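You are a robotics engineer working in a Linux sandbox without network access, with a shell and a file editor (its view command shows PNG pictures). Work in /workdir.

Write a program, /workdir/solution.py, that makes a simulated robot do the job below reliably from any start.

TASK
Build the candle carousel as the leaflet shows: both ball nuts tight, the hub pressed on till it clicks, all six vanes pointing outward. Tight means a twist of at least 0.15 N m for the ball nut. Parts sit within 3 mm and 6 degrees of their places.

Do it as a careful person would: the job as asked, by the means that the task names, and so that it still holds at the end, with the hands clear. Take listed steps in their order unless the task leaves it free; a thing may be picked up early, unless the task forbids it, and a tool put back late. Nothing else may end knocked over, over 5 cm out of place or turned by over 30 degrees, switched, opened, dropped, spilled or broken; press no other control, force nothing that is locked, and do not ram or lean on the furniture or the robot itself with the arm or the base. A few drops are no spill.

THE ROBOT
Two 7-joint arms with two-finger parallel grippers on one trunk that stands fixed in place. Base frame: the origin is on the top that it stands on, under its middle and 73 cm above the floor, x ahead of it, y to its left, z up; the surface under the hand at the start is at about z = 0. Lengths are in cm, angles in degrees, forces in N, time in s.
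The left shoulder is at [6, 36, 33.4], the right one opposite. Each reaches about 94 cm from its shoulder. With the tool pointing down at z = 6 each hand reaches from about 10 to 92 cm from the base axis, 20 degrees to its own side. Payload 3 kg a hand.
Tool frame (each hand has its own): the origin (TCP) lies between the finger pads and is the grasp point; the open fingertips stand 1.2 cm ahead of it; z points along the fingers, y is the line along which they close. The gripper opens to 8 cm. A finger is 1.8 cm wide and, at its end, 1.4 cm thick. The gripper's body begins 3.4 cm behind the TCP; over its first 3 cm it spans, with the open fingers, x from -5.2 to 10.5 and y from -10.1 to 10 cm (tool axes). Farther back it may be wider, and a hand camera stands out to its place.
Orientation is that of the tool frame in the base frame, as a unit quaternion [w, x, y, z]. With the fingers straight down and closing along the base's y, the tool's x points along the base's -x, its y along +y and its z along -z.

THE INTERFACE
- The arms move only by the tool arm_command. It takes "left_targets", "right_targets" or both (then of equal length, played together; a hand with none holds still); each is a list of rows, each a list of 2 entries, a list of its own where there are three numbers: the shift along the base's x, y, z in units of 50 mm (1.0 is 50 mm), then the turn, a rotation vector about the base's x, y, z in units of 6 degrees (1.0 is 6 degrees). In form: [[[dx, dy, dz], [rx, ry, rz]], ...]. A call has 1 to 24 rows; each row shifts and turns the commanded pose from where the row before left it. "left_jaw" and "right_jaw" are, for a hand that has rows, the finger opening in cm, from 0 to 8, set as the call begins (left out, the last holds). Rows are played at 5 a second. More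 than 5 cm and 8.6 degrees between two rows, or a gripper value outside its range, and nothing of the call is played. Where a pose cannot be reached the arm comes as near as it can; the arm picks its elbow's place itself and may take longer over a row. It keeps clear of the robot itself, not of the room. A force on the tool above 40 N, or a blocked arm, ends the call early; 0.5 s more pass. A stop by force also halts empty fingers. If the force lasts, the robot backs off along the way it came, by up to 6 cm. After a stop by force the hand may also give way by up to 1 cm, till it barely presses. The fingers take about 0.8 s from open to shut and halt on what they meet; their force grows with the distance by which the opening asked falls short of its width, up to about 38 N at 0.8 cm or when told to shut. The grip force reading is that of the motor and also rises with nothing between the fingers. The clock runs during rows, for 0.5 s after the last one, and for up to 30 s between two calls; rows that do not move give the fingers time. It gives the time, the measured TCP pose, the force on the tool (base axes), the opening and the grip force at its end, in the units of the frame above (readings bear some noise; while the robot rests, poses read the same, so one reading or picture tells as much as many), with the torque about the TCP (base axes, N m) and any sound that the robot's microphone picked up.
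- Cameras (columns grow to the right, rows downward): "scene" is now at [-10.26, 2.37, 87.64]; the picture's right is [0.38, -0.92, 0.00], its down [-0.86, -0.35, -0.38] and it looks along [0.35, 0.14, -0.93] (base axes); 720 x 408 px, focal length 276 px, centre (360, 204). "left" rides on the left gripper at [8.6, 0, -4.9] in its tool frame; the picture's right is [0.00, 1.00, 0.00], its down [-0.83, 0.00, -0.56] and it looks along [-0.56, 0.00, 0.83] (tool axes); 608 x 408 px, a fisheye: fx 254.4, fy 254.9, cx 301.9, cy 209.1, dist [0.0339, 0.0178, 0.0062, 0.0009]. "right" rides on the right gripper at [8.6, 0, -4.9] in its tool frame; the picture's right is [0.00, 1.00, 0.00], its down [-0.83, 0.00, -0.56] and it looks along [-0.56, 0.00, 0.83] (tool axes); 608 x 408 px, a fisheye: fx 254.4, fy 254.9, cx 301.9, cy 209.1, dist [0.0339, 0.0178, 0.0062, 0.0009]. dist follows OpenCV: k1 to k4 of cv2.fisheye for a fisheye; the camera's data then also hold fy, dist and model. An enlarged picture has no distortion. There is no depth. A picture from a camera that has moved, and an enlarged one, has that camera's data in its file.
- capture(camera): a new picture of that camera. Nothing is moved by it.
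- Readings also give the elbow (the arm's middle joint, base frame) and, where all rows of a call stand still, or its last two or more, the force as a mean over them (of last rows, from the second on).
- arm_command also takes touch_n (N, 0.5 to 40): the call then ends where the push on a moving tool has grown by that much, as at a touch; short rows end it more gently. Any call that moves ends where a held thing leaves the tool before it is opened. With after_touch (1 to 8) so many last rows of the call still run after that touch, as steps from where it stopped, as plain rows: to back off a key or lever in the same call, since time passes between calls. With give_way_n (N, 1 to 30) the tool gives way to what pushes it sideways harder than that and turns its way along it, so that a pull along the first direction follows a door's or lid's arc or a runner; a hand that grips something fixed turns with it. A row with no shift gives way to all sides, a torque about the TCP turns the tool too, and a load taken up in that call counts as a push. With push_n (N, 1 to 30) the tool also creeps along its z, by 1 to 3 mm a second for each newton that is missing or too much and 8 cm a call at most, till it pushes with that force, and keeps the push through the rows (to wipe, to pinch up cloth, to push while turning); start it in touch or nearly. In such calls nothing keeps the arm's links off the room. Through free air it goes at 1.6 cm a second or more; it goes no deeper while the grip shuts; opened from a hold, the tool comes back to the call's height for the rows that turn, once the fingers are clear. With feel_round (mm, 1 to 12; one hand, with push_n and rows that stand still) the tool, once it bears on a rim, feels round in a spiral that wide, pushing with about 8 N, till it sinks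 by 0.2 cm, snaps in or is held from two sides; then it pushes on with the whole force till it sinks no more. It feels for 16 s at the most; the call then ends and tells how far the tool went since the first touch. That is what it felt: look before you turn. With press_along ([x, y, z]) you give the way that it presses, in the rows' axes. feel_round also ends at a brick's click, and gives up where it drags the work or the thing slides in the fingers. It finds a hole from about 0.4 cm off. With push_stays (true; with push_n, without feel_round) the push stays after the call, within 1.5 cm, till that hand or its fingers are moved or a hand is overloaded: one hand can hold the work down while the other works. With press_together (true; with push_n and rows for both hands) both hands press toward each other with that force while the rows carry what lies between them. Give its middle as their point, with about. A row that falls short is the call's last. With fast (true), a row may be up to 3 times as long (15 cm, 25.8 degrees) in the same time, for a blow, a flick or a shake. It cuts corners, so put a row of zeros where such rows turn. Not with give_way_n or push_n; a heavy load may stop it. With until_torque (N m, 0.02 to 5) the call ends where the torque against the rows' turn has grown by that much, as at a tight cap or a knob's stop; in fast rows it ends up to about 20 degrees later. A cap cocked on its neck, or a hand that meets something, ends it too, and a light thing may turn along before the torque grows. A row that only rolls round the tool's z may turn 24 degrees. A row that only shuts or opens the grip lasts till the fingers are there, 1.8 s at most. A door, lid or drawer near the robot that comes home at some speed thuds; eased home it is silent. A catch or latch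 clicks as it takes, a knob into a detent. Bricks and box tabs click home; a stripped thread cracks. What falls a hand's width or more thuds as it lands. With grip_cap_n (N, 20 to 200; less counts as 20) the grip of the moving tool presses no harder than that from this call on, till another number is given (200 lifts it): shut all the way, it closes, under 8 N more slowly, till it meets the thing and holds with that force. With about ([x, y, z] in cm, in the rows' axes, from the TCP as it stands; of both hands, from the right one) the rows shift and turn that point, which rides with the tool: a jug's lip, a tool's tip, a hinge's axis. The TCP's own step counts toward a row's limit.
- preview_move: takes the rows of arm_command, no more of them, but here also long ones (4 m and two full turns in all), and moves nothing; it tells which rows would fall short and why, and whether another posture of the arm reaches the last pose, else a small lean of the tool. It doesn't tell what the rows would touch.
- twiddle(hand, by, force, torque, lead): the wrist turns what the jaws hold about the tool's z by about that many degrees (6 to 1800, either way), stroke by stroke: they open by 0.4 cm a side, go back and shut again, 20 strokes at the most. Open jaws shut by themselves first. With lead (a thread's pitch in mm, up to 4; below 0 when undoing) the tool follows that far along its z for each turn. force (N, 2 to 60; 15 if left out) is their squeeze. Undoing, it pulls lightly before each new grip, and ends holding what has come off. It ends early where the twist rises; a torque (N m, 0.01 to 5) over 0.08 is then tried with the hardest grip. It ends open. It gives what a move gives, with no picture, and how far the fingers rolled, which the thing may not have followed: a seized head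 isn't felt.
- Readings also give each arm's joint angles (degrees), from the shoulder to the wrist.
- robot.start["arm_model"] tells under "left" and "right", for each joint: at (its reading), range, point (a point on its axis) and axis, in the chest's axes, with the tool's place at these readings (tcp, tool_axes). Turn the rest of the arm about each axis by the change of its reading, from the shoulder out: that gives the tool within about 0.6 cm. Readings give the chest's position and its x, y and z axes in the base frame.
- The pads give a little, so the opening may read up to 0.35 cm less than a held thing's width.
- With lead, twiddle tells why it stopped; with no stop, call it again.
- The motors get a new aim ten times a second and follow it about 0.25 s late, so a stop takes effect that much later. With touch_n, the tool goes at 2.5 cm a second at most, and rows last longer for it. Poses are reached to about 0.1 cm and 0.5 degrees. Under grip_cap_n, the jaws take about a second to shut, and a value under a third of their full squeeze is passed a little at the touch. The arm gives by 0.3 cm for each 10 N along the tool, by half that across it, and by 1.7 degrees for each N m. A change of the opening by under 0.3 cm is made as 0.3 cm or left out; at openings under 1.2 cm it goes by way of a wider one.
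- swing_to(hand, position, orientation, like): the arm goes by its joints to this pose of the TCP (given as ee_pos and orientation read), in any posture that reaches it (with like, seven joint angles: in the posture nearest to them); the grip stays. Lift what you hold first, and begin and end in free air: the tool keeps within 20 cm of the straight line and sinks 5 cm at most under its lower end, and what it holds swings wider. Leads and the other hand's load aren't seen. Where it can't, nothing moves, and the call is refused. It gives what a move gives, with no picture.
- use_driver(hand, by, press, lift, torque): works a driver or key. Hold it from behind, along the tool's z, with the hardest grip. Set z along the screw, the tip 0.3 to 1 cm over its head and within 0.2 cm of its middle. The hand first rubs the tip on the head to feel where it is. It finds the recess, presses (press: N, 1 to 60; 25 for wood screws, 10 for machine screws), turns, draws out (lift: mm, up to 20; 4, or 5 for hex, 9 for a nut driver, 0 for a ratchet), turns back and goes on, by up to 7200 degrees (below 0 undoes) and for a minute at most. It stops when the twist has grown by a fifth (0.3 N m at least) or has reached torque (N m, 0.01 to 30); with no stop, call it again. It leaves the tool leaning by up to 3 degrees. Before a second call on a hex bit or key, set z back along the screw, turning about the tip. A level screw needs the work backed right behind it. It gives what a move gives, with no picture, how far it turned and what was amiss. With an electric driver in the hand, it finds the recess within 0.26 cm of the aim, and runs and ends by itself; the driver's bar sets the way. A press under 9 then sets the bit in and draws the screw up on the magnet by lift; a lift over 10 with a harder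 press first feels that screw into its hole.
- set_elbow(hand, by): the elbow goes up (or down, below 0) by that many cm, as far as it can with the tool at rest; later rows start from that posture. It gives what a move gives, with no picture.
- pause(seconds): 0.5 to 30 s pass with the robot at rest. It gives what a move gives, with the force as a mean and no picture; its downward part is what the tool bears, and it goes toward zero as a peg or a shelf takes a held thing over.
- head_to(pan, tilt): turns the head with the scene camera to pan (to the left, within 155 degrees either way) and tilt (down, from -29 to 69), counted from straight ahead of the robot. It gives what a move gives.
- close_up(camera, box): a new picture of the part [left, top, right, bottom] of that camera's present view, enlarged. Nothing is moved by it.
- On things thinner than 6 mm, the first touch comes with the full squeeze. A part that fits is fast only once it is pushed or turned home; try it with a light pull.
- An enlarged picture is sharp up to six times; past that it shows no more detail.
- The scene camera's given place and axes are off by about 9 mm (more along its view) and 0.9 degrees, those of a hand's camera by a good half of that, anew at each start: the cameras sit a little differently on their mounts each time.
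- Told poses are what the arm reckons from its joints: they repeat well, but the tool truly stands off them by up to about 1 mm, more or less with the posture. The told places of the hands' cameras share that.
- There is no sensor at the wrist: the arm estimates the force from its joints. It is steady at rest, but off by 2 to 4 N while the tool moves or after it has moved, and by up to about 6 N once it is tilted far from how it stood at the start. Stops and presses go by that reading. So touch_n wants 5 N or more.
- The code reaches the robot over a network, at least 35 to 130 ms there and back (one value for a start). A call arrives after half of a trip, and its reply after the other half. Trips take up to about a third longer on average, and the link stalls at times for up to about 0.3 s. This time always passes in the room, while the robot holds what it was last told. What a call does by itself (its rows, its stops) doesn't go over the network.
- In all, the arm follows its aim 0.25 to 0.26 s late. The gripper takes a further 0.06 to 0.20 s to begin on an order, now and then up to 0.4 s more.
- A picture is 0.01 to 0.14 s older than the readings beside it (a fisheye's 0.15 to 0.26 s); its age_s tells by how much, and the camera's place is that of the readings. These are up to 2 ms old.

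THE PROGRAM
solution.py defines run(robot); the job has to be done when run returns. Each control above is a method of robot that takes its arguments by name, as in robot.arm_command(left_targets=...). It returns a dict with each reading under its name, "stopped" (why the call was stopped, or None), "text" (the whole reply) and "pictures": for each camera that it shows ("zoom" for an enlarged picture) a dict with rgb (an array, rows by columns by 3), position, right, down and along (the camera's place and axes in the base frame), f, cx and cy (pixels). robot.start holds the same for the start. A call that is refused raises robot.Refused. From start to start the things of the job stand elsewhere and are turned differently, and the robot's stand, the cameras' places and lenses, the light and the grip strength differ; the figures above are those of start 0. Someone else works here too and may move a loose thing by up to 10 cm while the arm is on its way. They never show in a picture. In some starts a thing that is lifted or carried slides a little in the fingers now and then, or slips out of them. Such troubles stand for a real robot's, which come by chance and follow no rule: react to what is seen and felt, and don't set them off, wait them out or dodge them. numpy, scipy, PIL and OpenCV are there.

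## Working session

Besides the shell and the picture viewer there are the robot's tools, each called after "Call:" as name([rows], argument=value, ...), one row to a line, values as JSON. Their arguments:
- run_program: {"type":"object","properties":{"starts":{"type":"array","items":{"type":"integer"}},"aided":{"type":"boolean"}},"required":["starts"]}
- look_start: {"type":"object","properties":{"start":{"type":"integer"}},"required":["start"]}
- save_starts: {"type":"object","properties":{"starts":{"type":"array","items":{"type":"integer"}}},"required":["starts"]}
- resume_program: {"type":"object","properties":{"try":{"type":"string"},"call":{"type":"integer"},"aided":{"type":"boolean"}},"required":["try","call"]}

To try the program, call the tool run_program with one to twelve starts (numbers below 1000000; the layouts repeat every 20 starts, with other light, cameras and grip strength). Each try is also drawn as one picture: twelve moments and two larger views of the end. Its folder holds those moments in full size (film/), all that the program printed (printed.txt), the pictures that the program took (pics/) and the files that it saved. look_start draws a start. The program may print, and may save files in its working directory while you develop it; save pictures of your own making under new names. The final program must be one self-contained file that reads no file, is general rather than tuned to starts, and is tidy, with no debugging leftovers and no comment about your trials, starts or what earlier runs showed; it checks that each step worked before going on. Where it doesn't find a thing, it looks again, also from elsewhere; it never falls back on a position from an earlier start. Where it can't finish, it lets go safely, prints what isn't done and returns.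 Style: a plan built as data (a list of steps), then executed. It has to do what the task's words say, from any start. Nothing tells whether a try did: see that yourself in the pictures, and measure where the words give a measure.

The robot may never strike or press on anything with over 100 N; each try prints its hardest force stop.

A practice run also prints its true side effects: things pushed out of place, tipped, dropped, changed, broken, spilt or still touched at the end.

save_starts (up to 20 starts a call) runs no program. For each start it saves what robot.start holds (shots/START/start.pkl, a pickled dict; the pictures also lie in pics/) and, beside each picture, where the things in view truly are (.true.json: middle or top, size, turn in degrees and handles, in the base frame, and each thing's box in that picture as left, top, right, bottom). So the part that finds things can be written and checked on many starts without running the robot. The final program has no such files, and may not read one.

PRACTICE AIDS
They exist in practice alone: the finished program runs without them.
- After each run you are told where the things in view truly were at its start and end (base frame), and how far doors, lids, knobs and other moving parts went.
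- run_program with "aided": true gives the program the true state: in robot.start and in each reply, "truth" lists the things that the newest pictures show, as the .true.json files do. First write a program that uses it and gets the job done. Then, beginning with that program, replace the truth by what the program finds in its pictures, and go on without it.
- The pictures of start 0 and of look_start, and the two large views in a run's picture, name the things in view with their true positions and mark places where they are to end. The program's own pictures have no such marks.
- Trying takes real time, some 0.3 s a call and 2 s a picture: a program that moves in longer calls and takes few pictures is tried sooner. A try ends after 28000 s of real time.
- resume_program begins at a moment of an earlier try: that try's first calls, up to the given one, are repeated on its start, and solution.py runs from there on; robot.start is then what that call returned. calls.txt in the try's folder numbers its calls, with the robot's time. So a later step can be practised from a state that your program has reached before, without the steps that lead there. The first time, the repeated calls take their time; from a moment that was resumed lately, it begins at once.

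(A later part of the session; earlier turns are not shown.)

View /tmp/a.png

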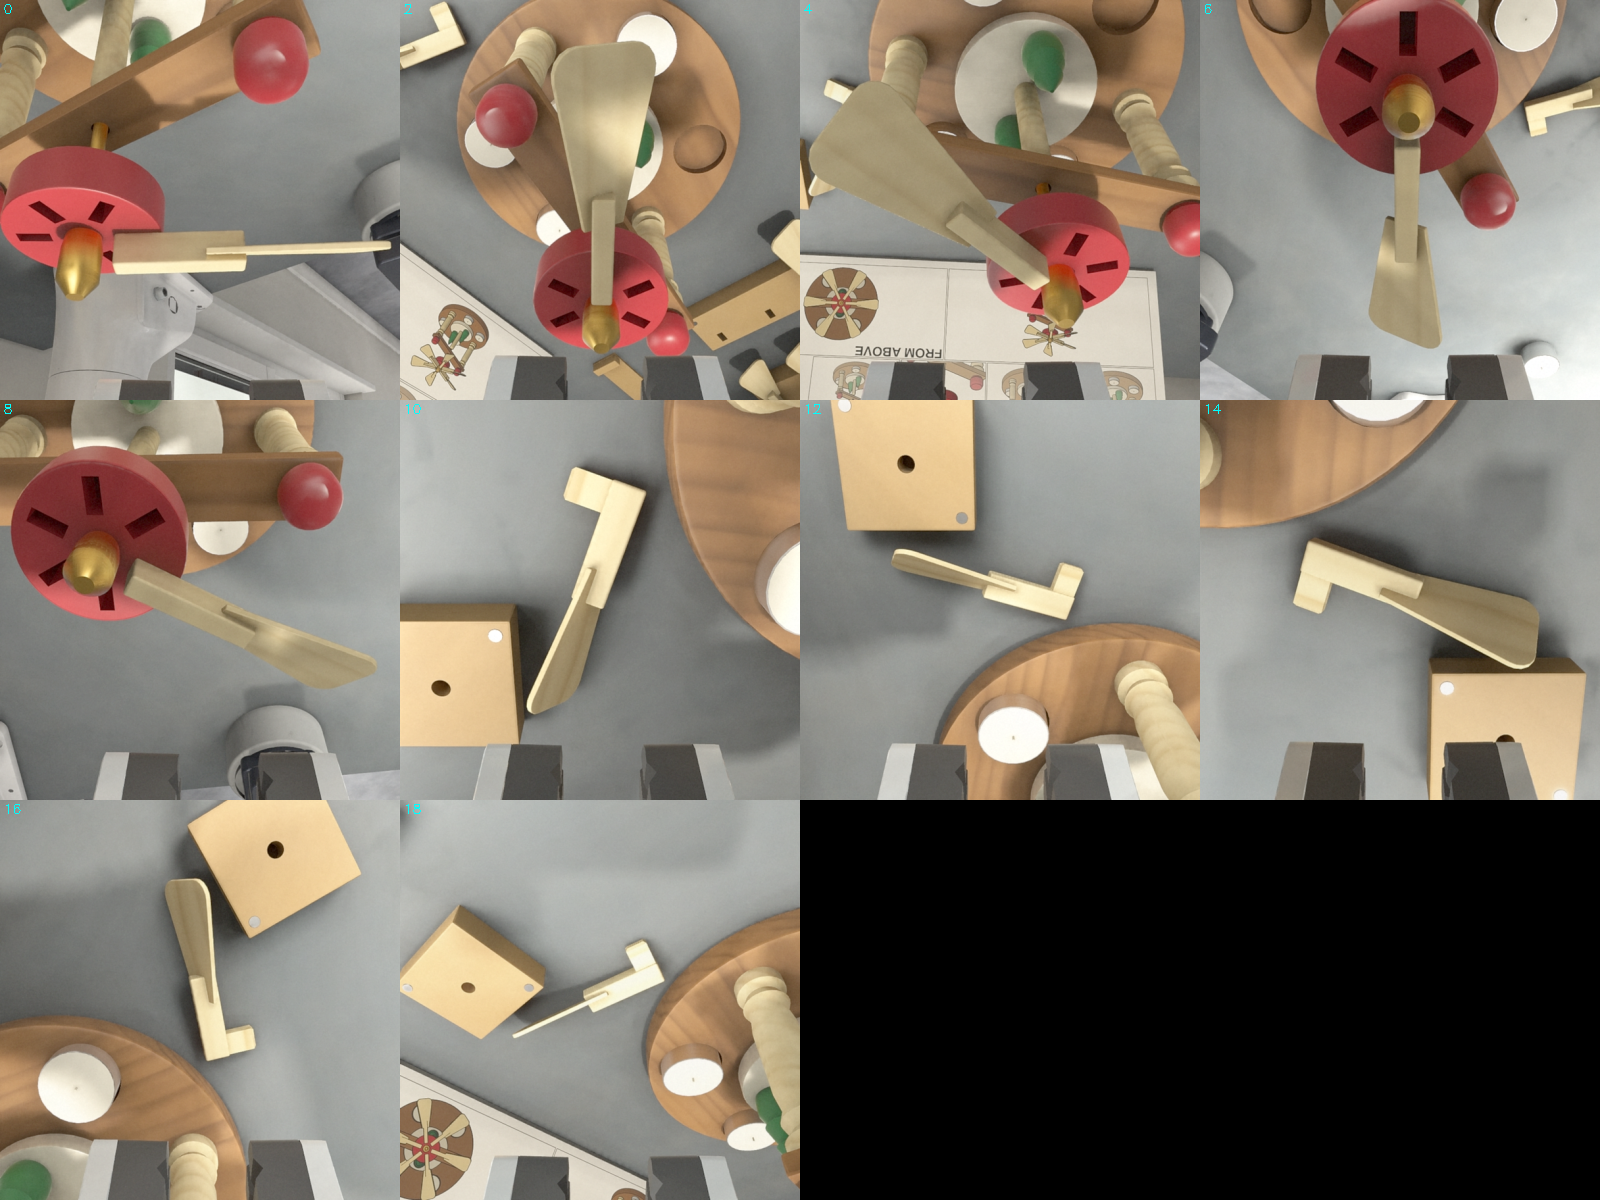

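```bash
cd /workdir; ls; wc -l src/*.py dev/*.py tools/*; cat src/00_head.py src/10_kit.py
```

```text
__pycache__
dev
log.txt
pics
runs
shots
solution.py
src
start0
tools
   103 src/00_head.py
   280 src/10_kit.py
   222 src/20_vision.py
   139 src/25_find.py
    27 src/27_cal.py
    55 src/30_kin.py
   333 src/40_arm.py
   179 src/50_cell.py
   208 src/60_work.py
   264 src/65_build.py
    49 src/70_plan.py
    60 dev/ba.py
    25 dev/ba1.py
    25 dev/ba2.py
     9 dev/ba3.py
    24 dev/ba4.py
    16 dev/c1.py
    20 dev/e1.py
    33 dev/e2.py
    37 dev/e3.py
    27 dev/e4.py
    18 dev/e5.py
    25 dev/e6.py
    10 dev/e7.py
    20 dev/e8.py
     8 dev/e9.py
    18 dev/f1.py
    87 dev/hooks.py
    18 dev/k1.py
    17 dev/k2.py
    76 dev/lib0.py
    70 dev/off.py
    27 dev/pads.py
    21 dev/shapefit.py
    10 tools/b.sh
     3 tools/l.sh
    11 tools/mont.py
    18 tools/ov.py
     3 tools/r.sh
    21 tools/sh.py
    10 tools/sheet.py
    10 tools/sub.py
     8 tools/v.py
  2644 total
"""Builds the candle carousel of the leaflet with two arms and their hand cameras.

Lengths are in cm, angles in degrees, forces in N. Poses are 4 x 4 matrices in the base frame.
The kit is described once as solids; these give the edges that are fitted to the pictures and
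the points that the hands keep clear of. PLAN, at the end, lists the leaflet's steps.
"""
import itertools
from dataclasses import dataclass, field

import cv2
import numpy as np
from scipy.sparse.csgraph import dijkstra
from scipy.spatial import cKDTree
from scipy.spatial.transform import Rotation


class Failed(Exception):
    """A step, or one attempt at it, did not work."""


class Slid(Failed):
    """The held part no longer sits in the fingers as planned."""


# ---------------------------------------------------------------------------- geometry

X, Y, Z = np.eye(3)


def unit(v):
    return v / (np.linalg.norm(v, axis=-1, keepdims=True) + 1e-12)


def norm(v):
    return np.linalg.norm(v, axis=-1)


def turn(vector):
    return Rotation.from_rotvec(np.asarray(vector, float), degrees=True).as_matrix()


def turn_vector(matrix):
    return Rotation.from_matrix(matrix).as_rotvec(degrees=True)


def pose(position=(0, 0, 0), axes=None):
    result = np.eye(4)
    result[:3, 3] = position
    if axes is not None:
        result[:3, :3] = axes
    return result


def upright(position, yaw=0.0):
    return pose(position, turn(Z * yaw))


def shifted(frame, shift):
    return pose(frame[:3, 3] + shift, frame[:3, :3])


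def raised(frames, height):
    return frames + pose(Z * height) - np.eye(4)


def inverse(frame):
    return pose(-frame[:3, :3].T @ frame[:3, 3], frame[:3, :3].T)


def place(frame, points):
    """Points given in a frame, in the axes that the frame is given in."""
    return np.asarray(points, float) @ frame[:3, :3].T + frame[:3, 3]


def yaw_of(frame):
    return np.degrees(np.arctan2(frame[1, 0], frame[0, 0]))


def angle_between(a, b):
    return np.degrees(np.arccos(np.clip(np.sum(unit(a) * unit(b), -1), -1, 1)))


def lean_of(frame):
    return angle_between(frame[:3, 2], Z)


def wrap(angle, period=360.0):
    return (angle + period / 2) % period - period / 2


def heading(yaw):
    return np.stack([np.cos(np.radians(yaw)), np.sin(np.radians(yaw)), np.zeros_like(yaw, float)], -1)


def tool_axes(yaw, tilt=0.0):
    """Fingers down, the camera looking toward yaw; a positive tilt swings the fingers that way too."""
    return turn(Z * yaw) @ turn(-Y * tilt) @ np.diag([-1.0, 1.0, -1.0])


def between(a, b, share):
    swing = turn(turn_vector(b[:3, :3] @ a[:3, :3].T) * share)
    return pose(a[:3, 3] + (b[:3, 3] - a[:3, 3]) * share, swing @ a[:3, :3])


# ---------------------------------------------------------------------------- solids

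def spaced(a, b, spacing):
    """Points along the line from a to b."""
    a, b = np.asarray(a, float), np.asarray(b, float)
    count = max(1, int(np.ceil(norm(b - a) / spacing)))
    return a + (np.arange(count)[:, None] + 0.5) / count * (b - a)


def edge_rows(points, tangents, one_face, other_face, sharp):
    """Edge points, one to a row, each with its direction, its two faces' normals and its sharpness."""
    columns = np.broadcast_arrays(points, tangents, one_face, other_face)
    flag = np.full(columns[0].shape[:-1] + (1,), float(sharp))
    return np.concatenate([*columns, flag], -1).reshape(-1, 13)


def around(radius, spacing):
    count = int(np.clip(2 * np.pi * radius / spacing, 16, 160))
    return heading(np.arange(count) * 360.0 / count)


class Turned:
    """A solid turned about an upright axis; the profile lists (radius, height) from the bottom up."""

    def __init__(self, profile, at=(0, 0)):
        self.profile = np.array([(0, profile[0][1]), *profile, (0, profile[-1][1])], float)
        self.frame = pose((*at, 0))
        radius = self.profile[:, 0].max()
        self.bounds = np.array([(-radius, -radius, profile[0][1]), (radius, radius, profile[-1][1])])

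    def holds(self, points):
        radii, heights = self.profile[1:-1].T
        radius = np.interp(points[..., 2], heights + 1e-6 * np.arange(len(heights)), radii, left=0, right=0)
        return norm(points[..., :2]) < radius

    def surface(self, spacing):
        rings = np.vstack([self.profile] + [spaced(a, b, spacing) for a, b in zip(self.profile, self.profile[1:])
                                            if norm(b - a) > spacing])
        counts = np.maximum(1, np.ceil(2 * np.pi * rings[:, 0] / spacing).astype(int) + 2 * (rings[:, 0] > 0))
        return np.vstack([heading(np.arange(n) * 360.0 / n) * r + z * Z for (r, z), n in zip(rings, counts)])

    def edges(self, spacing):
        along = unit(np.diff(self.profile, axis=0))
        rows = []

        def normal(k, outward):
            return outward * along[k, 1] - Z * along[k, 0]

        for k, (radius, height) in enumerate(self.profile[1:-1]):
            out = around(radius, spacing)
            if along[k, 0] * along[k + 1, 1] > along[k, 1] * along[k + 1, 0]:
                rows.append(edge_rows(out * radius + Z * height, np.cross(Z, out), normal(k, out),
                                      normal(k + 1, out), along[k] @ along[k + 1] < 0.3))
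        yaws = np.arange(0, 360, 6.0)
        for k in np.flatnonzero(along[:, 1] > 0.1):
            line = spaced(self.profile[k], self.profile[k + 1], spacing)[:, None]
            out = heading(yaws)
            rows.append(edge_rows(out * line[..., :1] + Z * line[..., 1:], out * along[k, 0] + Z * along[k, 1],
                                  normal(k, heading(yaws - 3)), normal(k, heading(yaws + 3)), False))
        return np.vstack(rows)


class Prism:
    """A convex outline, given anticlockwise, drawn out between two heights of its own frame."""

    def __init__(self, outline, low, high, frame=np.eye(4)):
        self.corners = np.array([(x, y, 0) for x, y in outline], float)
        self.sides = np.roll(self.corners, -1, 0) - self.corners
        self.normals = unit(np.cross(self.sides, Z))
        self.low, self.high, self.frame = low, high, frame
        self.bounds = np.array([self.corners.min(0) + Z * low, self.corners.max(0) + Z * high])

    def holds(self, points):
        within = (points @ self.normals.T < np.sum(self.corners * self.normals, 1)).all(-1)
        return within & (points[..., 2] > self.low) & (points[..., 2] < self.high)

    def surface(self, spacing):
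        rim = np.vstack([self.corners] + [spaced(a, a + s, spacing) for a, s in zip(self.corners, self.sides)])
        steps = [np.linspace(a, b, int((b - a) / spacing) + 2) for a, b in self.bounds.T]
        grid = np.array(list(itertools.product(steps[0], steps[1], [(self.low + self.high) / 2])))
        face = grid[self.holds(grid)] * (X + Y)
        return np.vstack([rim + Z * z for z in steps[2]] + [face + Z * self.high])

    def edges(self, spacing):
        rows = []
        for corner, side, normal, before in zip(self.corners, self.sides, self.normals, np.roll(self.normals, 1, 0)):
            line = spaced(corner, corner + side, max(spacing, norm(side) / 24))
            rows.append(edge_rows(line + Z * self.high, unit(side), normal, Z, True))
            rows.append(edge_rows(line + Z * self.low, unit(side), normal, -Z, True))
            rows.append(edge_rows(spaced(corner + Z * self.low, corner + Z * self.high, spacing), Z,
                                  before, normal, before @ normal < 0.3))
        return np.vstack(rows)


def block(xs, ys, zs, frame=np.eye(4)):
    return Prism([(xs[0], ys[0]), (xs[1], ys[0]), (xs[1], ys[1]), (xs[0], ys[1])], *zs, frame)


def bore(x, y, z, radius):
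    """The mouth of a round hole in a top face."""
    return Turned([(radius, z - 1), (radius, z)], (x, y))


def placed_edges(frame, rows):
    rows = np.column_stack([(rows[:, :12].reshape(-1, 3) @ frame[:3, :3].T).reshape(-1, 12), rows[:, 12]])
    rows[:, :3] += frame[:3, 3]
    return rows


class Shape:
    """Some solids with holes in their top faces."""

    def __init__(self, solids, holes=(), grain=0.15, spacing=0.5):
        self.solids, self.holes = solids, holes
        self.cloud = np.vstack([place(s.frame, s.surface(spacing)) for s in solids])
        rows = [placed_edges(s.frame, s.edges(grain)) for s in solids]
        for hole in holes:
            mouth = placed_edges(hole.frame, hole.edges(grain * 0.6))
            mouth = mouth[mouth[:, 11] > 0.99]
            mouth[:, 6:9] = Z
            rows.append(mouth)
        self.edges = np.vstack(rows)
        self.bounds = self.cloud.min(0) - 0.2, self.cloud.max(0) + 0.2

    def holds(self, points):
        held = ((points > self.bounds[0]) & (points < self.bounds[1])).all(-1)
        if held.any():
            held[held] = np.any([s.holds(place(inverse(s.frame), points[held])) for s in self.solids], 0)
        return held


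class Assembly:
    """Several things as one shape, in the frame of the first."""

    def __init__(self, things):
        self.parts = [(thing.kind.shape, inverse(things[0].frame) @ thing.frame) for thing in things]
        self.edges = np.vstack([placed_edges(frame, shape.edges) for shape, frame in self.parts])

    def holds(self, points):
        return np.any([shape.holds(place(inverse(frame), points)) for shape, frame in self.parts], 0)


def boxes_of(solids, frame=np.eye(4)):
    """Each solid's bounding box as (its middle's pose, half its size)."""
    return [(frame @ s.frame @ pose(s.bounds.mean(0)), np.diff(s.bounds, axis=0)[0] / 2) for s in solids]


def hand_shape(gap):
    """The gripper in its tool frame, as (fingers, all behind them)."""
    fingers = []
    for side in (1, -1):
        def across(a, b):
            return sorted((side * (gap / 2 + a), side * (gap / 2 + b)))
        fingers += [Prism([(-0.6, -0.9), (0.9, -0.9), (1.2, -0.55), (1.2, 0.55), (0.9, 0.9), (-0.6, 0.9)],
                          *across(0, 1.4), pose(axes=np.column_stack([Z, X, Y]))),
                    block((-1, 1), across(0.9, 2.1), (-1.9, -0.6)),
                    block((-1.05, 1.05), across(1.1, 2.7), (-3.3, -1.9))]
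    return fingers, HAND_BODY


HAND_BODY = [
    block((-2.1, 2.1), (-10.2, 10.2), (-7, -3.35)),
    block((-2.7, 2.7), (-10.2, 10.2), (-12, -7)),
    block((-5.2, -2), (-1.6, 1.6), (-8.5, -4.4)),
    block((-1.2, 1.2), (-1.3, 1.3), (-2.9, 0.0), pose((8.1, 0, -5.2), turn(Y * -34))),
    block((0, 6.5), (-0.6, 0.6), (-0.6, 0.6), pose((2.3, 0, -9.4), turn(Y * -22))),
    block((-4.2, 4.2), (-4.2, 4.2), (-17, -10.4)),
    block((0, 9), (-2.6, 2.6), (-15, -10.3), upright((0, 0, 0), -135)),
]
HAND_CLOUD = np.vstack([place(solid.frame, solid.surface(1.5)) for solid in HAND_BODY + hand_shape(4.0)[0]])


# ---------------------------------------------------------------------------- the kit

@dataclass(eq=False)
class Kind:
    """A sort of part. Its frame has z up when built in, with the origin at its lowest point."""
    name: str
    count: int
    colour: str
    shape: Shape
    repeat: float
    stances: list
    top: float = field(init=False)

    def __post_init__(self):
        self.top = self.shape.cloud[:, 2].max()


@dataclass(eq=False)
class Stance:
    """A way of resting: the part's pose over the table, the heights at which to look for it,
    the ways it may face, how far its height and lean may differ, and how it may lean on its side."""
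    frame: np.ndarray
    faces: tuple
    yaws: tuple = (0,)
    lift: float = 0.1
    lean: tuple = (0.2, 0.2)
    rolls: tuple = (0,)


@dataclass(eq=False)
class Thing:
    """One part, where it was last seen. Once built in, it rides on its carrier."""
    kind: Kind
    frame: np.ndarray
    carrier: "Thing" = None

    @property
    def position(self):
        return self.frame[:3, 3]

    def cloud(self):
        return place(self.frame, self.kind.shape.cloud)

    def rolled_to(self, roll):
        """Its pose when turned about its middle till its y axis rises by that angle."""
        middle = pose(np.mean(self.kind.shape.bounds, 0))
        roll -= np.degrees(np.arcsin(self.frame[2, 1]))
        return self.frame @ middle @ pose(axes=turn(X * roll)) @ inverse(middle)

    def footing(self):
        """The pose that the fingers square up to: not on its side, and no lower than it can stand."""
        level = self.rolled_to(0)
        lowest = max(self.cloud()[:, 2].min(), self.kind.stances[0].frame[2, 3] - 0.05)
        return raised(level, lowest - place(level, self.kind.shape.cloud)[:, 2].min())


def standing(height, *faces, **more):
    return Stance(pose(Z * height), faces, **more)


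FOOT_TOP, ROD_OFFSET, ROD_TOP = 2.0, 7.8, 14.7
CUPS = [(x, y) for x in (-4.35, 4.35) for y in (-6.21, 6.21)]
DISC_TOP, SPINDLE_TOP, TREE_OFFSET, TREE_PEG = 3.15, 17.9, 2.87, 1.0
HUB_TOP, SLOT_OFFSET, VANE_TAB = 1.75, 1.8, 1.5
ROD = [(0.3, FOOT_TOP), (0.3, ROD_TOP - 0.18), (0.2, ROD_TOP)]
BLADE = [(2.5, -0.8), (7.7, -1.75), (8.25, -1.65), (8.55, -1.15), (8.55, 1.15), (8.25, 1.65), (7.7, 1.75), (2.5, 0.8)]

FOOT = Kind("foot", 1, "brown", Shape(
    [Turned([(10.3, 0), (10.3, FOOT_TOP)]), Turned(ROD, (-ROD_OFFSET, 0)), Turned(ROD, (ROD_OFFSET, 0))],
    [bore(0, 0, FOOT_TOP, 0.31)] + [bore(x, y, FOOT_TOP, 1.96) for x, y in CUPS], grain=0.35, spacing=0.6),
    180, [standing(0, FOOT_TOP)])
TEALIGHT = Kind("tealight", 4, "white", Shape([Turned([(1.895, 0), (1.895, 1.8)])]), 0, [standing(0, 1.8)])
TURNTABLE = Kind("turntable", 1, "white", Shape(
    [Turned([(4.52, DISC_TOP - 1.2), (4.52, DISC_TOP)]),
     Turned([(0.75, DISC_TOP), (0.75, 10.4), (0.42, 10.9), (0.3, 10.9), (0.3, SPINDLE_TOP - 0.2), (0.17, SPINDLE_TOP)]),
     Turned([(0.15, 0), (0.28, 0.2), (0.28, DISC_TOP - 1.2)])],
    [bore(x, 0, DISC_TOP, 0.52) for x in (-TREE_OFFSET, TREE_OFFSET)], grain=0.25),
    180, [standing(0.35, 0.35 + DISC_TOP)])
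TREE = Kind("tree", 2, "green", Shape(
    [Turned([(0.48, 0), (0.48, TREE_PEG), (1.25, TREE_PEG), (1.25, 2.1), (0.88, 3.0), (1.1, 3.0), (0.58, 4.5),
             (0.8, 4.5), (0.1, 6.15)])]),
    0, [standing(0.4, 3.4)])
PILLAR = Kind("pillar", 2, "pale", Shape(
    [Turned([(1.29, 0), (1.29, 0.8), (1.0, 1.2), (1.2, 1.8), (1.0, 2.4), (1.1, 3.5), (1.1, 7.0), (1.0, 8.1),
             (1.2, 8.7), (1.0, 9.3), (1.29, 9.7), (1.29, 10.5)])], [bore(0, 0, 10.5, 0.39)]),
    0, [standing(0, 1, 4, 7, 10.4)])
BEAM = Kind("beam", 1, "brown", Shape(
    [block((-9.27, 9.27), (-1.37, 1.37), (0, 1))], [bore(x, 0, 1, 0.37) for x in (-ROD_OFFSET, 0, ROD_OFFSET)]),
    180, [standing(0, 1.5, yaws=range(0, 180, 6), lift=0.8, lean=(4, 4), rolls=(0, -14, 14, -28, 28))])
NUT = Kind("ball nut", 2, "red", Shape(
    [Turned([(1.03, 0), (1.03, 0.29), (1.14, 0.31), (1.24, 0.4), (1.24, 1.45), (1.03, 1.86), (0.4, 2.2)])], grain=0.12),
    0, [standing(0, 1.6)])
HUB = Kind("hub", 1, "red", Shape(
    [Turned([(2.85, 0), (2.85, HUB_TOP)]), Turned([(0.65, HUB_TOP), (0.75, 3.49), (0.3, 4.15)])],
    [block((SLOT_OFFSET - 0.61, SLOT_OFFSET + 0.61), (-0.26, 0.26), (HUB_TOP - 1, HUB_TOP), upright((0, 0, 0), yaw))
     for yaw in range(0, 360, 60)]),
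    60, [standing(0, HUB_TOP)])
VANE = Kind("vane", 6, "pale", Shape(
    [block((-0.8, 3.9), (-0.4, 0.4), (VANE_TAB, VANE_TAB + 1.2)),
     Prism(BLADE, -0.1, 0.1, pose(Z * (VANE_TAB + 0.6), turn(X * 30))),
     block((-0.58, 0.58), (-0.23, 0.23), (0, VANE_TAB))], spacing=0.35),
    360, [standing(0.4, 2.8, yaws=range(0, 360, 6))])

LEAFLET = Kind("leaflet", 1, "paper", Shape(
    [Prism([(0, 0), (19, 0), (14.3, 26.4)], -21, 21, pose(axes=turn(X * 90)))], grain=0.8, spacing=1.0),
    360, [standing(0, 0.5, yaws=range(-30, 31, 3))])
LEAFLET_FACE = (pose((7.15, 0, 13.2), turn(Y * 28.5)), np.array([0.2, 21, 15]))
```

```bash
cd /workdir; cat src/20_vision.py
```

```text
# ---------------------------------------------------------------------------- pictures

def camera_axes(picture):
    return Rotation.from_matrix(np.column_stack([picture["right"], picture["down"], picture["along"]])).as_matrix()


class View:
    """A picture with its camera. The camera's pose is the told one, put right by its mounting error."""

    def __init__(self, picture, told, mounting, blinds=()):
        self.told, self.camera = told, told @ mounting
        self.focal = np.array([picture["f"], picture.get("fy", picture["f"])])
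        self.dist = picture.get("dist")
        self.centre = np.array([picture["cx"], picture["cy"]]) - 0.5
        self.rgb = picture["rgb"]
        self.size = np.array(self.rgb.shape[1::-1])
        self.blinds, self.load = blinds, []
        self.cache = {}

    @property
    def eye(self):
        return self.camera[:3, 3]

    def project(self, points):
        local = (points - self.eye) @ self.camera[:3, :3]
        if self.dist is None:
            return local[..., :2] / np.maximum(local[..., 2:], 1e-3) * self.focal + self.centre
        off_axis = norm(local[..., :2]) + 1e-9
        angle = np.arctan2(off_axis, local[..., 2])
        bent = angle * np.polyval([*self.dist[::-1], 1], angle ** 2)
        return local[..., :2] * (bent / off_axis)[..., None] * self.focal + self.centre

    def shows(self, points, border=3):
        """Which points lie in the picture and are not behind the hand."""
        pixels = self.project(points)
        seen = ((pixels > border) & (pixels < self.size - 1 - border)).all(-1)
        if self.dist is not None:
            seen &= norm(pixels - self.centre) < 0.46 * self.size[0]
        for middle, half in self.blinds:
            start = place(inverse(middle), self.eye)
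            way = place(inverse(middle), points) - start + 1e-9
            near, far = (-half - 0.1 - start) / way, (half + 0.1 - start) / way
            enter, leave = np.minimum(near, far).max(-1), np.maximum(near, far).min(-1)
            seen &= ~((enter < leave) & (enter < 1) & (leave > 0))
        return seen

    def pixels_per_cm(self, point):
        toward = unit(point - self.eye)
        sideways = unit(np.cross(toward, self.camera[:3, 1]))
        return norm(self.project(point + 0.1 * sideways) - self.project(point)) * 10

    def sample(self, image, pixels):
        flat = pixels.reshape(-1, 2).astype(np.float32)
        padded = np.zeros((-(-len(flat) // 1000) * 1000, 2), np.float32)
        padded[:len(flat)] = flat
        values = cv2.remap(image, padded.reshape(-1, 1000, 2), None, cv2.INTER_LINEAR,
                           borderMode=cv2.BORDER_REPLICATE)
        return values.reshape(-1, *image.shape[2:])[:len(flat)].reshape(*pixels.shape[:-1], *image.shape[2:])

    def tones(self, blur):
        """Brightness and two colour differences, weighted so that colour edges stand out from shadows."""
        if blur not in self.cache:
            mix = np.array([[0.33, 0.34, 0.33], [1.2, -1.2, 0], [0.6, 0.6, -1.2]], np.float32)
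            self.cache[blur] = cv2.GaussianBlur(self.rgb.astype(np.float32) @ mix.T, (0, 0), blur)
        return self.cache[blur]


def outline(view, shape, frame, others=()):
    """The edges of a shape that show in the view, as points and directions in the shape's frame."""
    rows = shape.edges
    toward = place(inverse(frame), view.eye) - rows[:, :3]
    one, other = (np.sum(rows[:, k:k + 3] * toward, 1) > 0 for k in (6, 9))
    chosen = (one != other) | (one & (rows[:, 12] > 0))
    points, tangents, toward = rows[chosen, :3], rows[chosen, 3:6], toward[chosen]
    world = place(frame, points)
    steps = np.minimum(np.r_[0.2:3:0.2, 3:28:0.5], norm(toward)[:, None])
    rays = points[:, None] + unit(toward)[:, None] * steps[..., None]
    hidden = shape.holds(rays).any(1) | (world[:, 2] < -0.5) | ~view.shows(world)
    for thing in [*others, *view.load]:
        hidden |= thing.kind.shape.holds(place(inverse(thing.frame) @ frame, rays)).any(1)
    return points[~hidden], tangents[~hidden]


def edge_normals(view, points, tangents):
    pixels = view.project(points)
    along = unit(view.project(points + 0.01 * tangents) - pixels)
    return pixels, along, along[..., ::-1] * (1, -1)


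def contrast(step, level):
    """How clearly a step between two tones is an edge, from 0 to 1."""
    strength = norm(step) / (1.5 + 0.03 * level)
    return strength ** 2 / (strength ** 2 + 1.5)


def nearest_edges(view, points, tangents, reach):
    """Where the picture has an edge across each point, within reach pixels; its normal and weight."""
    pixels, along, normals = edge_normals(view, points, tangents)
    steps = np.arange(-reach - 1, reach + 1.01, 0.5)
    strip = pixels[:, None] + steps[:, None] * normals[:, None]
    tones = np.mean([view.sample(view.tones(0.8), strip + k * along[:, None]) for k in (-1.5, 0, 1.5)], 0)
    change, steps = tones[:, 2:] - tones[:, :-2], steps[1:-1]
    slope = norm(change)
    peaks = (slope[:, 1:-1] >= slope[:, 2:]) & (slope[:, 1:-1] >= slope[:, :-2])
    merit = peaks * slope[:, 1:-1] * np.exp(-(steps[1:-1] / reach) ** 2)
    rows, best = np.arange(len(points)), merit.argmax(1) + 1
    before, at, after = (slope[rows, best + k] for k in (-1, 0, 1))
    offset = steps[best] + np.clip(0.25 * (before - after) / np.minimum(before - 2 * at + after, -1e-6), -0.5, 0.5)
    weights = contrast(change[rows, best], tones[rows, best + 1, 0]) * (merit.max(1) > 0)
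    return pixels + offset[:, None] * normals, normals, weights


def edge_score(view, points, tangents, blur):
    """How well the picture's edges follow each of many sets of points, from 0 to 1."""
    pixels, along, normals = edge_normals(view, points, tangents)
    tones = view.tones(blur)
    a, b, c, d = (view.sample(tones, pixels + blur * way) for way in (normals, -normals, along, -along))
    across, lengthwise = norm(a - b) ** 2, norm(c - d) ** 2
    return (contrast((a - b) / 2, a[..., 0]) * np.maximum(across - lengthwise, 0) / (across + lengthwise + 1e-6)).mean(-1)


@dataclass
class Freedom:
    """How a pose may differ from the one expected: shifts and turns about a pivot, with their likely sizes."""
    pivot: np.ndarray
    spread: np.ndarray
    search: np.ndarray

    def apply(self, change, frame):
        return self.pivot @ pose(change[:3], turn(change[3:])) @ inverse(self.pivot) @ frame


def resting(frame, search, swing=0.0, lift=0.1, lean=0.2):
    """The freedom of a thing that stands about there. The lean may be given about its x and y apart."""
    return Freedom(upright(frame[:3, 3], yaw_of(frame)), np.r_[search, search, lift, lean * np.ones(2), swing],
                   np.array([search, search, lift * (lift > 0.3), 0, 0, swing]))


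@dataclass
class Sighting:
    frame: np.ndarray
    match: float


def coarse_search(view, shape, frame, freedom, others):
    """The change of pose, out of a grid within the freedom's search range, that best meets the edges."""
    points, tangents = outline(view, shape, frame, others)
    if len(points) < 12:
        return np.zeros(6)
    every = -(-len(points) // 140)
    local = inverse(freedom.pivot) @ frame
    points, tangents = place(local, points[::every]), tangents[::every] @ local[:3, :3].T
    scale = view.pixels_per_cm(place(freedom.pivot, points.mean(0)))
    lever = np.r_[1, 1, 1, [np.radians(norm(np.cross(axis, points)).mean()) for axis in (X, Y, Z)]]
    spans = freedom.search * lever * scale
    step = 1.5
    while np.prod(2 * np.ceil(spans / step) + 1) > 2500:
        step *= 1.15
    centres = [np.zeros(6)]
    while True:
        ticks = [np.arange(-n, n + 1) * step / scale / arm for n, arm in zip(np.ceil(spans / step), lever)]
        changes = np.vstack([centre + np.array(list(itertools.product(*ticks))) for centre in centres])
        axes = freedom.pivot[:3, :3] @ turn(changes[:, 3:])
        moved = points @ axes.transpose(0, 2, 1) + place(freedom.pivot, changes[:, :3])[:, None]
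        scores = edge_score(view, moved, tangents @ axes.transpose(0, 2, 1), round(max(1.0, 0.6 * step) * 2) / 2)
        scores -= 0.02 * np.sum((changes / np.maximum(freedom.search, 1e-6)) ** 2, 1)
        if step <= 1.5:
            return changes[scores.argmax()]
        centres = changes[np.argsort(-scores)[:6]]
        spans, step = np.minimum(spans, step / 2), step / 2


def fit(views, shape, frame, freedom, others=()):
    """The pose near the expected one in which the shape's edges meet those of the pictures."""
    values = np.r_[coarse_search(views[0], shape, frame, freedom, others), 0.0]
    match = 0.0
    for reach in (5, 4, 3, 2.5, 2):
        now, found = freedom.apply(values[:6], frame), []
        for view in views:
            points, tangents = outline(view, shape, now, others)
            if len(points) >= 12:
                found.append((view, points, *nearest_edges(view, place(now, points), tangents @ now[:3, :3].T, reach)))
        if not found:
            return Sighting(frame, 0.0)
        middle = found[0][1].mean(0)

        def misses(trial):
            """The last value lets the thing look a little larger or smaller than it is known to be."""
            moved = freedom.apply(trial[:6], frame)
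            return np.concatenate([
                np.sum((view.project(place(moved, points + (points - middle) * trial[6] / 100)) - pixels) * normals, 1)
                for view, points, pixels, normals, _ in found])

        weights = np.concatenate([item[-1] for item in found])
        values = settle(misses, values, weights, np.r_[freedom.spread, SIZE_DOUBT], reach / 4)
        match = np.mean(weights * (abs(misses(values)) < 1.2))
    return Sighting(freedom.apply(values[:6], frame), match)


SIZE_DOUBT = 0.3


def plainest(sightings):
    """The first of the sightings that is about as good as the best."""
    sightings = list(sightings)
    return next(one for one in sightings if one.match > max(other.match for other in sightings) - 0.06)


def settle(misses, values, weights, spread, tolerance):
    """Robust least squares for values that are expected near zero; those with no spread stay zero."""
    values, free = values.copy(), np.flatnonzero(spread)
    miss = misses(values)
    slopes = np.column_stack([(misses(values + 1e-3 * np.eye(len(values))[k]) - miss) / 1e-3 for k in free])
    step = np.zeros(len(free))
    for _ in range(6):
        trust = weights / (1 + ((miss + slopes @ step) / tolerance) ** 2) * 25 / len(miss) / 0.4 ** 2
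        stiffness = slopes.T @ (slopes * trust[:, None]) + np.diag(spread[free] ** -2.0)
        step = -np.linalg.solve(stiffness, slopes.T @ (trust * miss) + values[free] / spread[free] ** 2)
    values[free] += step
    return values
```

```bash
cd /workdir; cat src/25_find.py src/27_cal.py src/30_kin.py
```

```text
# ---------------------------------------------------------------------------- finding things

GRAIN = 0.25
TABLE = np.stack(np.meshgrid(np.arange(0, 80, GRAIN), np.arange(-58, 64, GRAIN), [0.0], indexing="ij"), -1)[:, :, 0]

# Each colour, relative to the table's grey: its hue, the hue's tolerance, its least and its most strength.
COLOURS = {"brown": (47, 9, 0.36, 2), "pale": (66, 14, 0.2, 0.4), "tan": (59, 7, 0.42, 2), "red": (0, 25, 0.22, 9),
           "green": (130, 35, 0.25, 9), "paper": (50, 40, 0.05, 9)}


def rise(value, low, high):
    return np.clip((value - low) / (high - low), 0, 1)


def tints(view):
    """Log brightness, and the logs of red over green and green over blue."""
    logs = np.log(cv2.GaussianBlur(view.rgb.astype(np.float32), (0, 0), 0.7) + 8)
    return logs @ np.array([[1 / 3, 1 / 3, 1 / 3], [1, -1, 0], [0, 1, -1]], np.float32).T


def table_grey(view):
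    spots = TABLE[50:200:4, 70:400:4].reshape(-1, 3)
    pixels = view.project(spots[view.shows(spots)])
    return np.median(view.sample(tints(view), pixels)[view.sample(view.rgb, pixels).max(1) < 235], 0)[1:]


def likeness(view, colour):
    """How much each pixel is of that colour, from 0 to 1. White counts by how it outshines its surroundings."""
    tint = tints(view)
    a, b = np.moveaxis(tint[..., 1:] - view.grey, -1, 0).astype(np.float32)
    strength = np.hypot(a, b)
    if colour == "white":
        surroundings = cv2.medianBlur((tint[..., 0] * 40).astype(np.uint8), 101) / np.float32(40)
        return rise(tint[..., 0] - surroundings, 0.05, 0.3) * rise(strength, 0.26, 0.16)
    hue, tolerance, least, most = COLOURS[colour]
    off_hue = abs(wrap(np.degrees(np.arctan2(b, a)) - hue))
    return (rise(strength, 0.6 * least, 1.1 * least) * rise(strength, 1.2 * most, 0.95 * most)
            * rise(off_hue, 1.6 * tolerance, 0.8 * tolerance))


def usable(view, screens):
    """The pixels of a wide view that show the table's things: not the rim, a screen or a glaring patch."""
    mask = np.zeros(view.rgb.shape[:2], np.uint8)
    cv2.circle(mask, tuple(int(v) for v in view.centre), int(0.46 * view.size[0]), 1, -1)
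    for middle, half in [*view.blinds, *screens]:
        ticks = [np.linspace(-size, size, 2 + int(size / 2)) for size in half + 0.2]
        grid = view.project(place(middle, np.stack(np.meshgrid(*ticks, indexing="ij"), -1))).astype(np.int32)
        for i, j, k in np.ndindex(*np.subtract(grid.shape[:3], 1)):
            corners = grid[i:i + 2, j:j + 2, k:k + 2].reshape(-1, 2)
            if abs(corners - view.centre).max() < view.size[0]:
                cv2.fillConvexPoly(mask, cv2.convexHull(corners), 0)
    mask[[0, -1]] = 0
    return mask * rise(cv2.medianBlur(view.rgb[..., 1].copy(), 101).astype(np.float32), 250, 190)


class Survey:
    """Wide views of the table, laid flat over each other."""

    def __init__(self, views, screens):
        self.views, self.maps = views, {}
        self.masks = [usable(view, screens) for view in views]
        for view in views:
            view.grey = table_grey(view)

    def weight(self, view, mask, spots):
        toward = view.eye - spots
        return view.sample(mask, view.project(spots)) * (toward[..., 2] / norm(toward) ** 2 * 40) ** 2

    def best_views(self, point, count=3):
        weights = [self.weight(view, mask, point[None])[0] for view, mask in zip(self.views, self.masks)]
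        return [self.views[k] for k in np.argsort(weights)[::-1][:count] if weights[k] > 0.2 * max(weights)]

    def flat(self, colour, height):
        """How much the table's grid, raised to that height, shows that colour."""
        if colour not in self.maps:
            self.maps[colour] = [likeness(view, colour) for view in self.views]
        spots, total, weight = TABLE + Z * height, 0, 0.01
        for view, mask, image in zip(self.views, self.masks, self.maps[colour]):
            share = self.weight(view, mask, spots)
            total, weight = total + share * view.sample(image, view.project(spots)), weight + share
        return (total / weight).astype(np.float32)

    def candidates(self, kind, stance, count):
        """Poses at which the table shows a patch like the part in that stance, the likeliest first."""
        flat = np.mean([self.flat(kind.colour, height) for height in stance.faces], 0)
        scores = [cv2.filter2D(flat, -1, footprint(kind.shape, upright((0, 0, 0), yaw) @ stance.frame),
                               borderType=cv2.BORDER_CONSTANT) for yaw in stance.yaws]
        best, which = np.max(scores, 0), np.argmax(scores, 0)
        peaks = np.argwhere((best == cv2.dilate(best, np.ones((11, 11)))) & (best > 0.12))
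        peaks = sorted(map(tuple, peaks), key=lambda peak: -best[peak])[:count]
        return [(best[peak], upright(TABLE[peak], stance.yaws[which[peak]]) @ stance.frame) for peak in peaks]

    def find(self, kind, count, known):
        """Up to so many things of a kind, apart from the known ones."""
        rated = []
        for stance in kind.stances:
            for score, frame in self.candidates(kind, stance, count + 5):
                views = self.best_views(place(frame, kind.shape.cloud.mean(0)))
                if views and not any(overlap(Thing(kind, frame), thing) for thing in known):
                    swing = 5 if len(stance.yaws) > 1 else kind.repeat / 2
                    sighting = fit(views, kind.shape, frame, resting(frame, 0.6, swing, stance.lift, stance.lean), known)
                    rated.append((score * sighting.match, Thing(kind, sighting.frame)))
        found = []
        for merit, thing in sorted(rated, key=lambda item: -item[0]):
            if merit > 0.15 and len(found) < count and not any(overlap(thing, other) for other in found):
                found.append(thing)
        return found

    def stands(self, apart_from):
        """Points on the tops of the low wooden racks and holders."""
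        patches = cv2.morphologyEx((self.flat("tan", STAND_HEIGHT) > 0.55).astype(np.uint8), cv2.MORPH_OPEN, np.ones((3, 3)))
        points = TABLE[::2, ::2][patches[::2, ::2] > 0] + Z * STAND_HEIGHT
        for thing in apart_from:
            points = points[cKDTree(thing.cloud()[:, :2]).query(points[:, :2])[0] > 0.6]
        return points


STAND_HEIGHT = 1.4


def footprint(shape, frame):
    """A filter for the table's grid: the mean within a shape seen from above, less that in a ring round it."""
    reach = int(norm(place(frame, shape.cloud)[:, :2]).max() / GRAIN) + 6
    inside = np.zeros((2 * reach + 1, 2 * reach + 1), np.uint8)
    for solid in shape.solids:
        cells = place(frame @ solid.frame, solid.surface(1.0))[:, 1::-1] / GRAIN + reach
        cv2.fillConvexPoly(inside, cv2.convexHull(np.round(cells).astype(np.int32)), 1)
    depth, distance = (cv2.distanceTransform(mask, cv2.DIST_L2, 3) for mask in (inside, 1 - inside))
    within, ring = (depth > 1.2) & (depth < 10), (distance > 0.5) & (distance < 3.5)
    return (within / within.sum() - ring / ring.sum()).astype(np.float32)


def overlap(one, other):
    """Whether the middle of one thing lies in the other, as seen from above."""
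    def covers(a, b):
        return norm(a.cloud()[:, :2] - b.cloud()[:, :2].mean(0)).min() < 0.8
    return covers(one, other) or covers(other, one)


def mounting_error(views, foot):
    """How a hand camera sits off its told place, and the foot's pose, from views of the foot all round."""
    for search, lift, lean in ((2.0, 1.0, 0.6), (0.3, 0.3, 0.3)):
        seen = []
        for view in views:
            sighting = fit([view], FOOT.shape, foot, resting(foot, search, 2 * search, lift, lean))
            if sighting.match > 0.3:
                points = outline(view, FOOT.shape, sighting.frame)[0]
                seen.append((view, points, view.project(place(sighting.frame, points))))
        if len(seen) < 3:
            raise Failed("the foot did not show clearly enough to check the camera")
        freedom = resting(foot, 2.0, 5.0, 0.15, 0.1)

        def misses(values):
            frame = freedom.apply(values[6:], foot)
            for view in views:
                view.camera = view.told @ pose(values[:3], turn(values[3:6]))
            return np.concatenate([(view.project(place(frame, points)) - pixels).ravel() for view, points, pixels in seen])

        values = np.zeros(12)
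        for tolerance in (50, 10, 3):
            values = settle(misses, values, 1.0, np.r_[0.5, 0.5, 1, 0.6, 0.6, 0.6, freedom.spread], tolerance)
        misses(values)
        foot = freedom.apply(values[6:], foot)
    return pose(values[:3], turn(values[3:6])), foot

# ---------------------------------------------------------------------------- kinematics

class Chain:
    """The joints of one arm. All methods work on many postures at once."""

    def __init__(self, model, chest):
        self.at = np.array(model["at"], float)
        self.low, self.high = np.array(model["range"], float).T
        self.points = place(chest, model["point"])
        self.axes = unit(np.array(model["axis"]) @ chest[:3, :3].T)
        self.tool = chest @ pose(model["tcp"], Rotation.from_matrix(np.array(model["tool_axes"]).T).as_matrix())
        self.shoulder = self.points[0]

    def forward(self, joints):
        """The tool's poses, and a point on each joint's axis with that axis."""
        joints = np.atleast_2d(joints)
        axes, origin = np.tile(np.eye(3), (len(joints), 1, 1)), np.zeros((len(joints), 3))
        points, directions = [], []
        for point, axis, angle in zip(self.points, self.axes, (joints - self.at).T):
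            points.append(axes @ point + origin)
            directions.append(axes @ axis)
            axes = axes @ turn(angle[:, None] * axis)
            origin = points[-1] - axes @ point
        tools = np.tile(np.eye(4), (len(joints), 1, 1))
        tools[:, :3, :3] = axes @ self.tool[:3, :3]
        tools[:, :3, 3] = axes @ self.tool[:3, 3] + origin
        return tools, np.stack(points, 1), np.stack(directions, 1)

    def solve(self, tools, seeds, rounds=40):
        """Postures near the seeds that reach the poses, kept off the joints' ends; and which do reach."""
        joints = np.array(np.broadcast_to(seeds, (len(tools), 7)), float)
        for done in range(rounds + 1):
            now, points, axes = self.forward(joints)
            miss = np.concatenate([
                (tools[:, :3, 3] - now[:, :3, 3]) / 30,
                np.radians(turn_vector(tools[:, :3, :3] @ now[:, :3, :3].transpose(0, 2, 1)))], 1)
            if done == rounds:
                return joints, norm(miss) < 0.004
            rates = np.concatenate([np.cross(axes, now[:, None, :3, 3] - points) / 30, axes], 2)
            back = rates @ np.linalg.inv(rates.transpose(0, 2, 1) @ rates + 1e-4 * np.eye(6))
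            ease = 0.3 * (np.clip(joints, self.low + JOINT_EASE, self.high - JOINT_EASE) - joints)
            ease = ease * (done < rounds - 4)
            ease -= np.einsum("nij,nkj,nk->ni", back, rates, ease)
            step = np.degrees(np.einsum("nij,nj->ni", back, miss)) + ease
            step *= np.minimum(1, 20 / (abs(step).max(1, keepdims=True) + 1e-9))
            joints = np.clip(joints + step, self.low + 1, self.high - 1)

    def room(self, joints):
        """How far the postures are from the joints' ends, as a share of the ease wanted."""
        return (np.minimum(joints - self.low, self.high - joints) / JOINT_EASE).min(-1)


JOINT_EASE = np.array([15, 15, 15, 10, 15, 12, 15], float)
```

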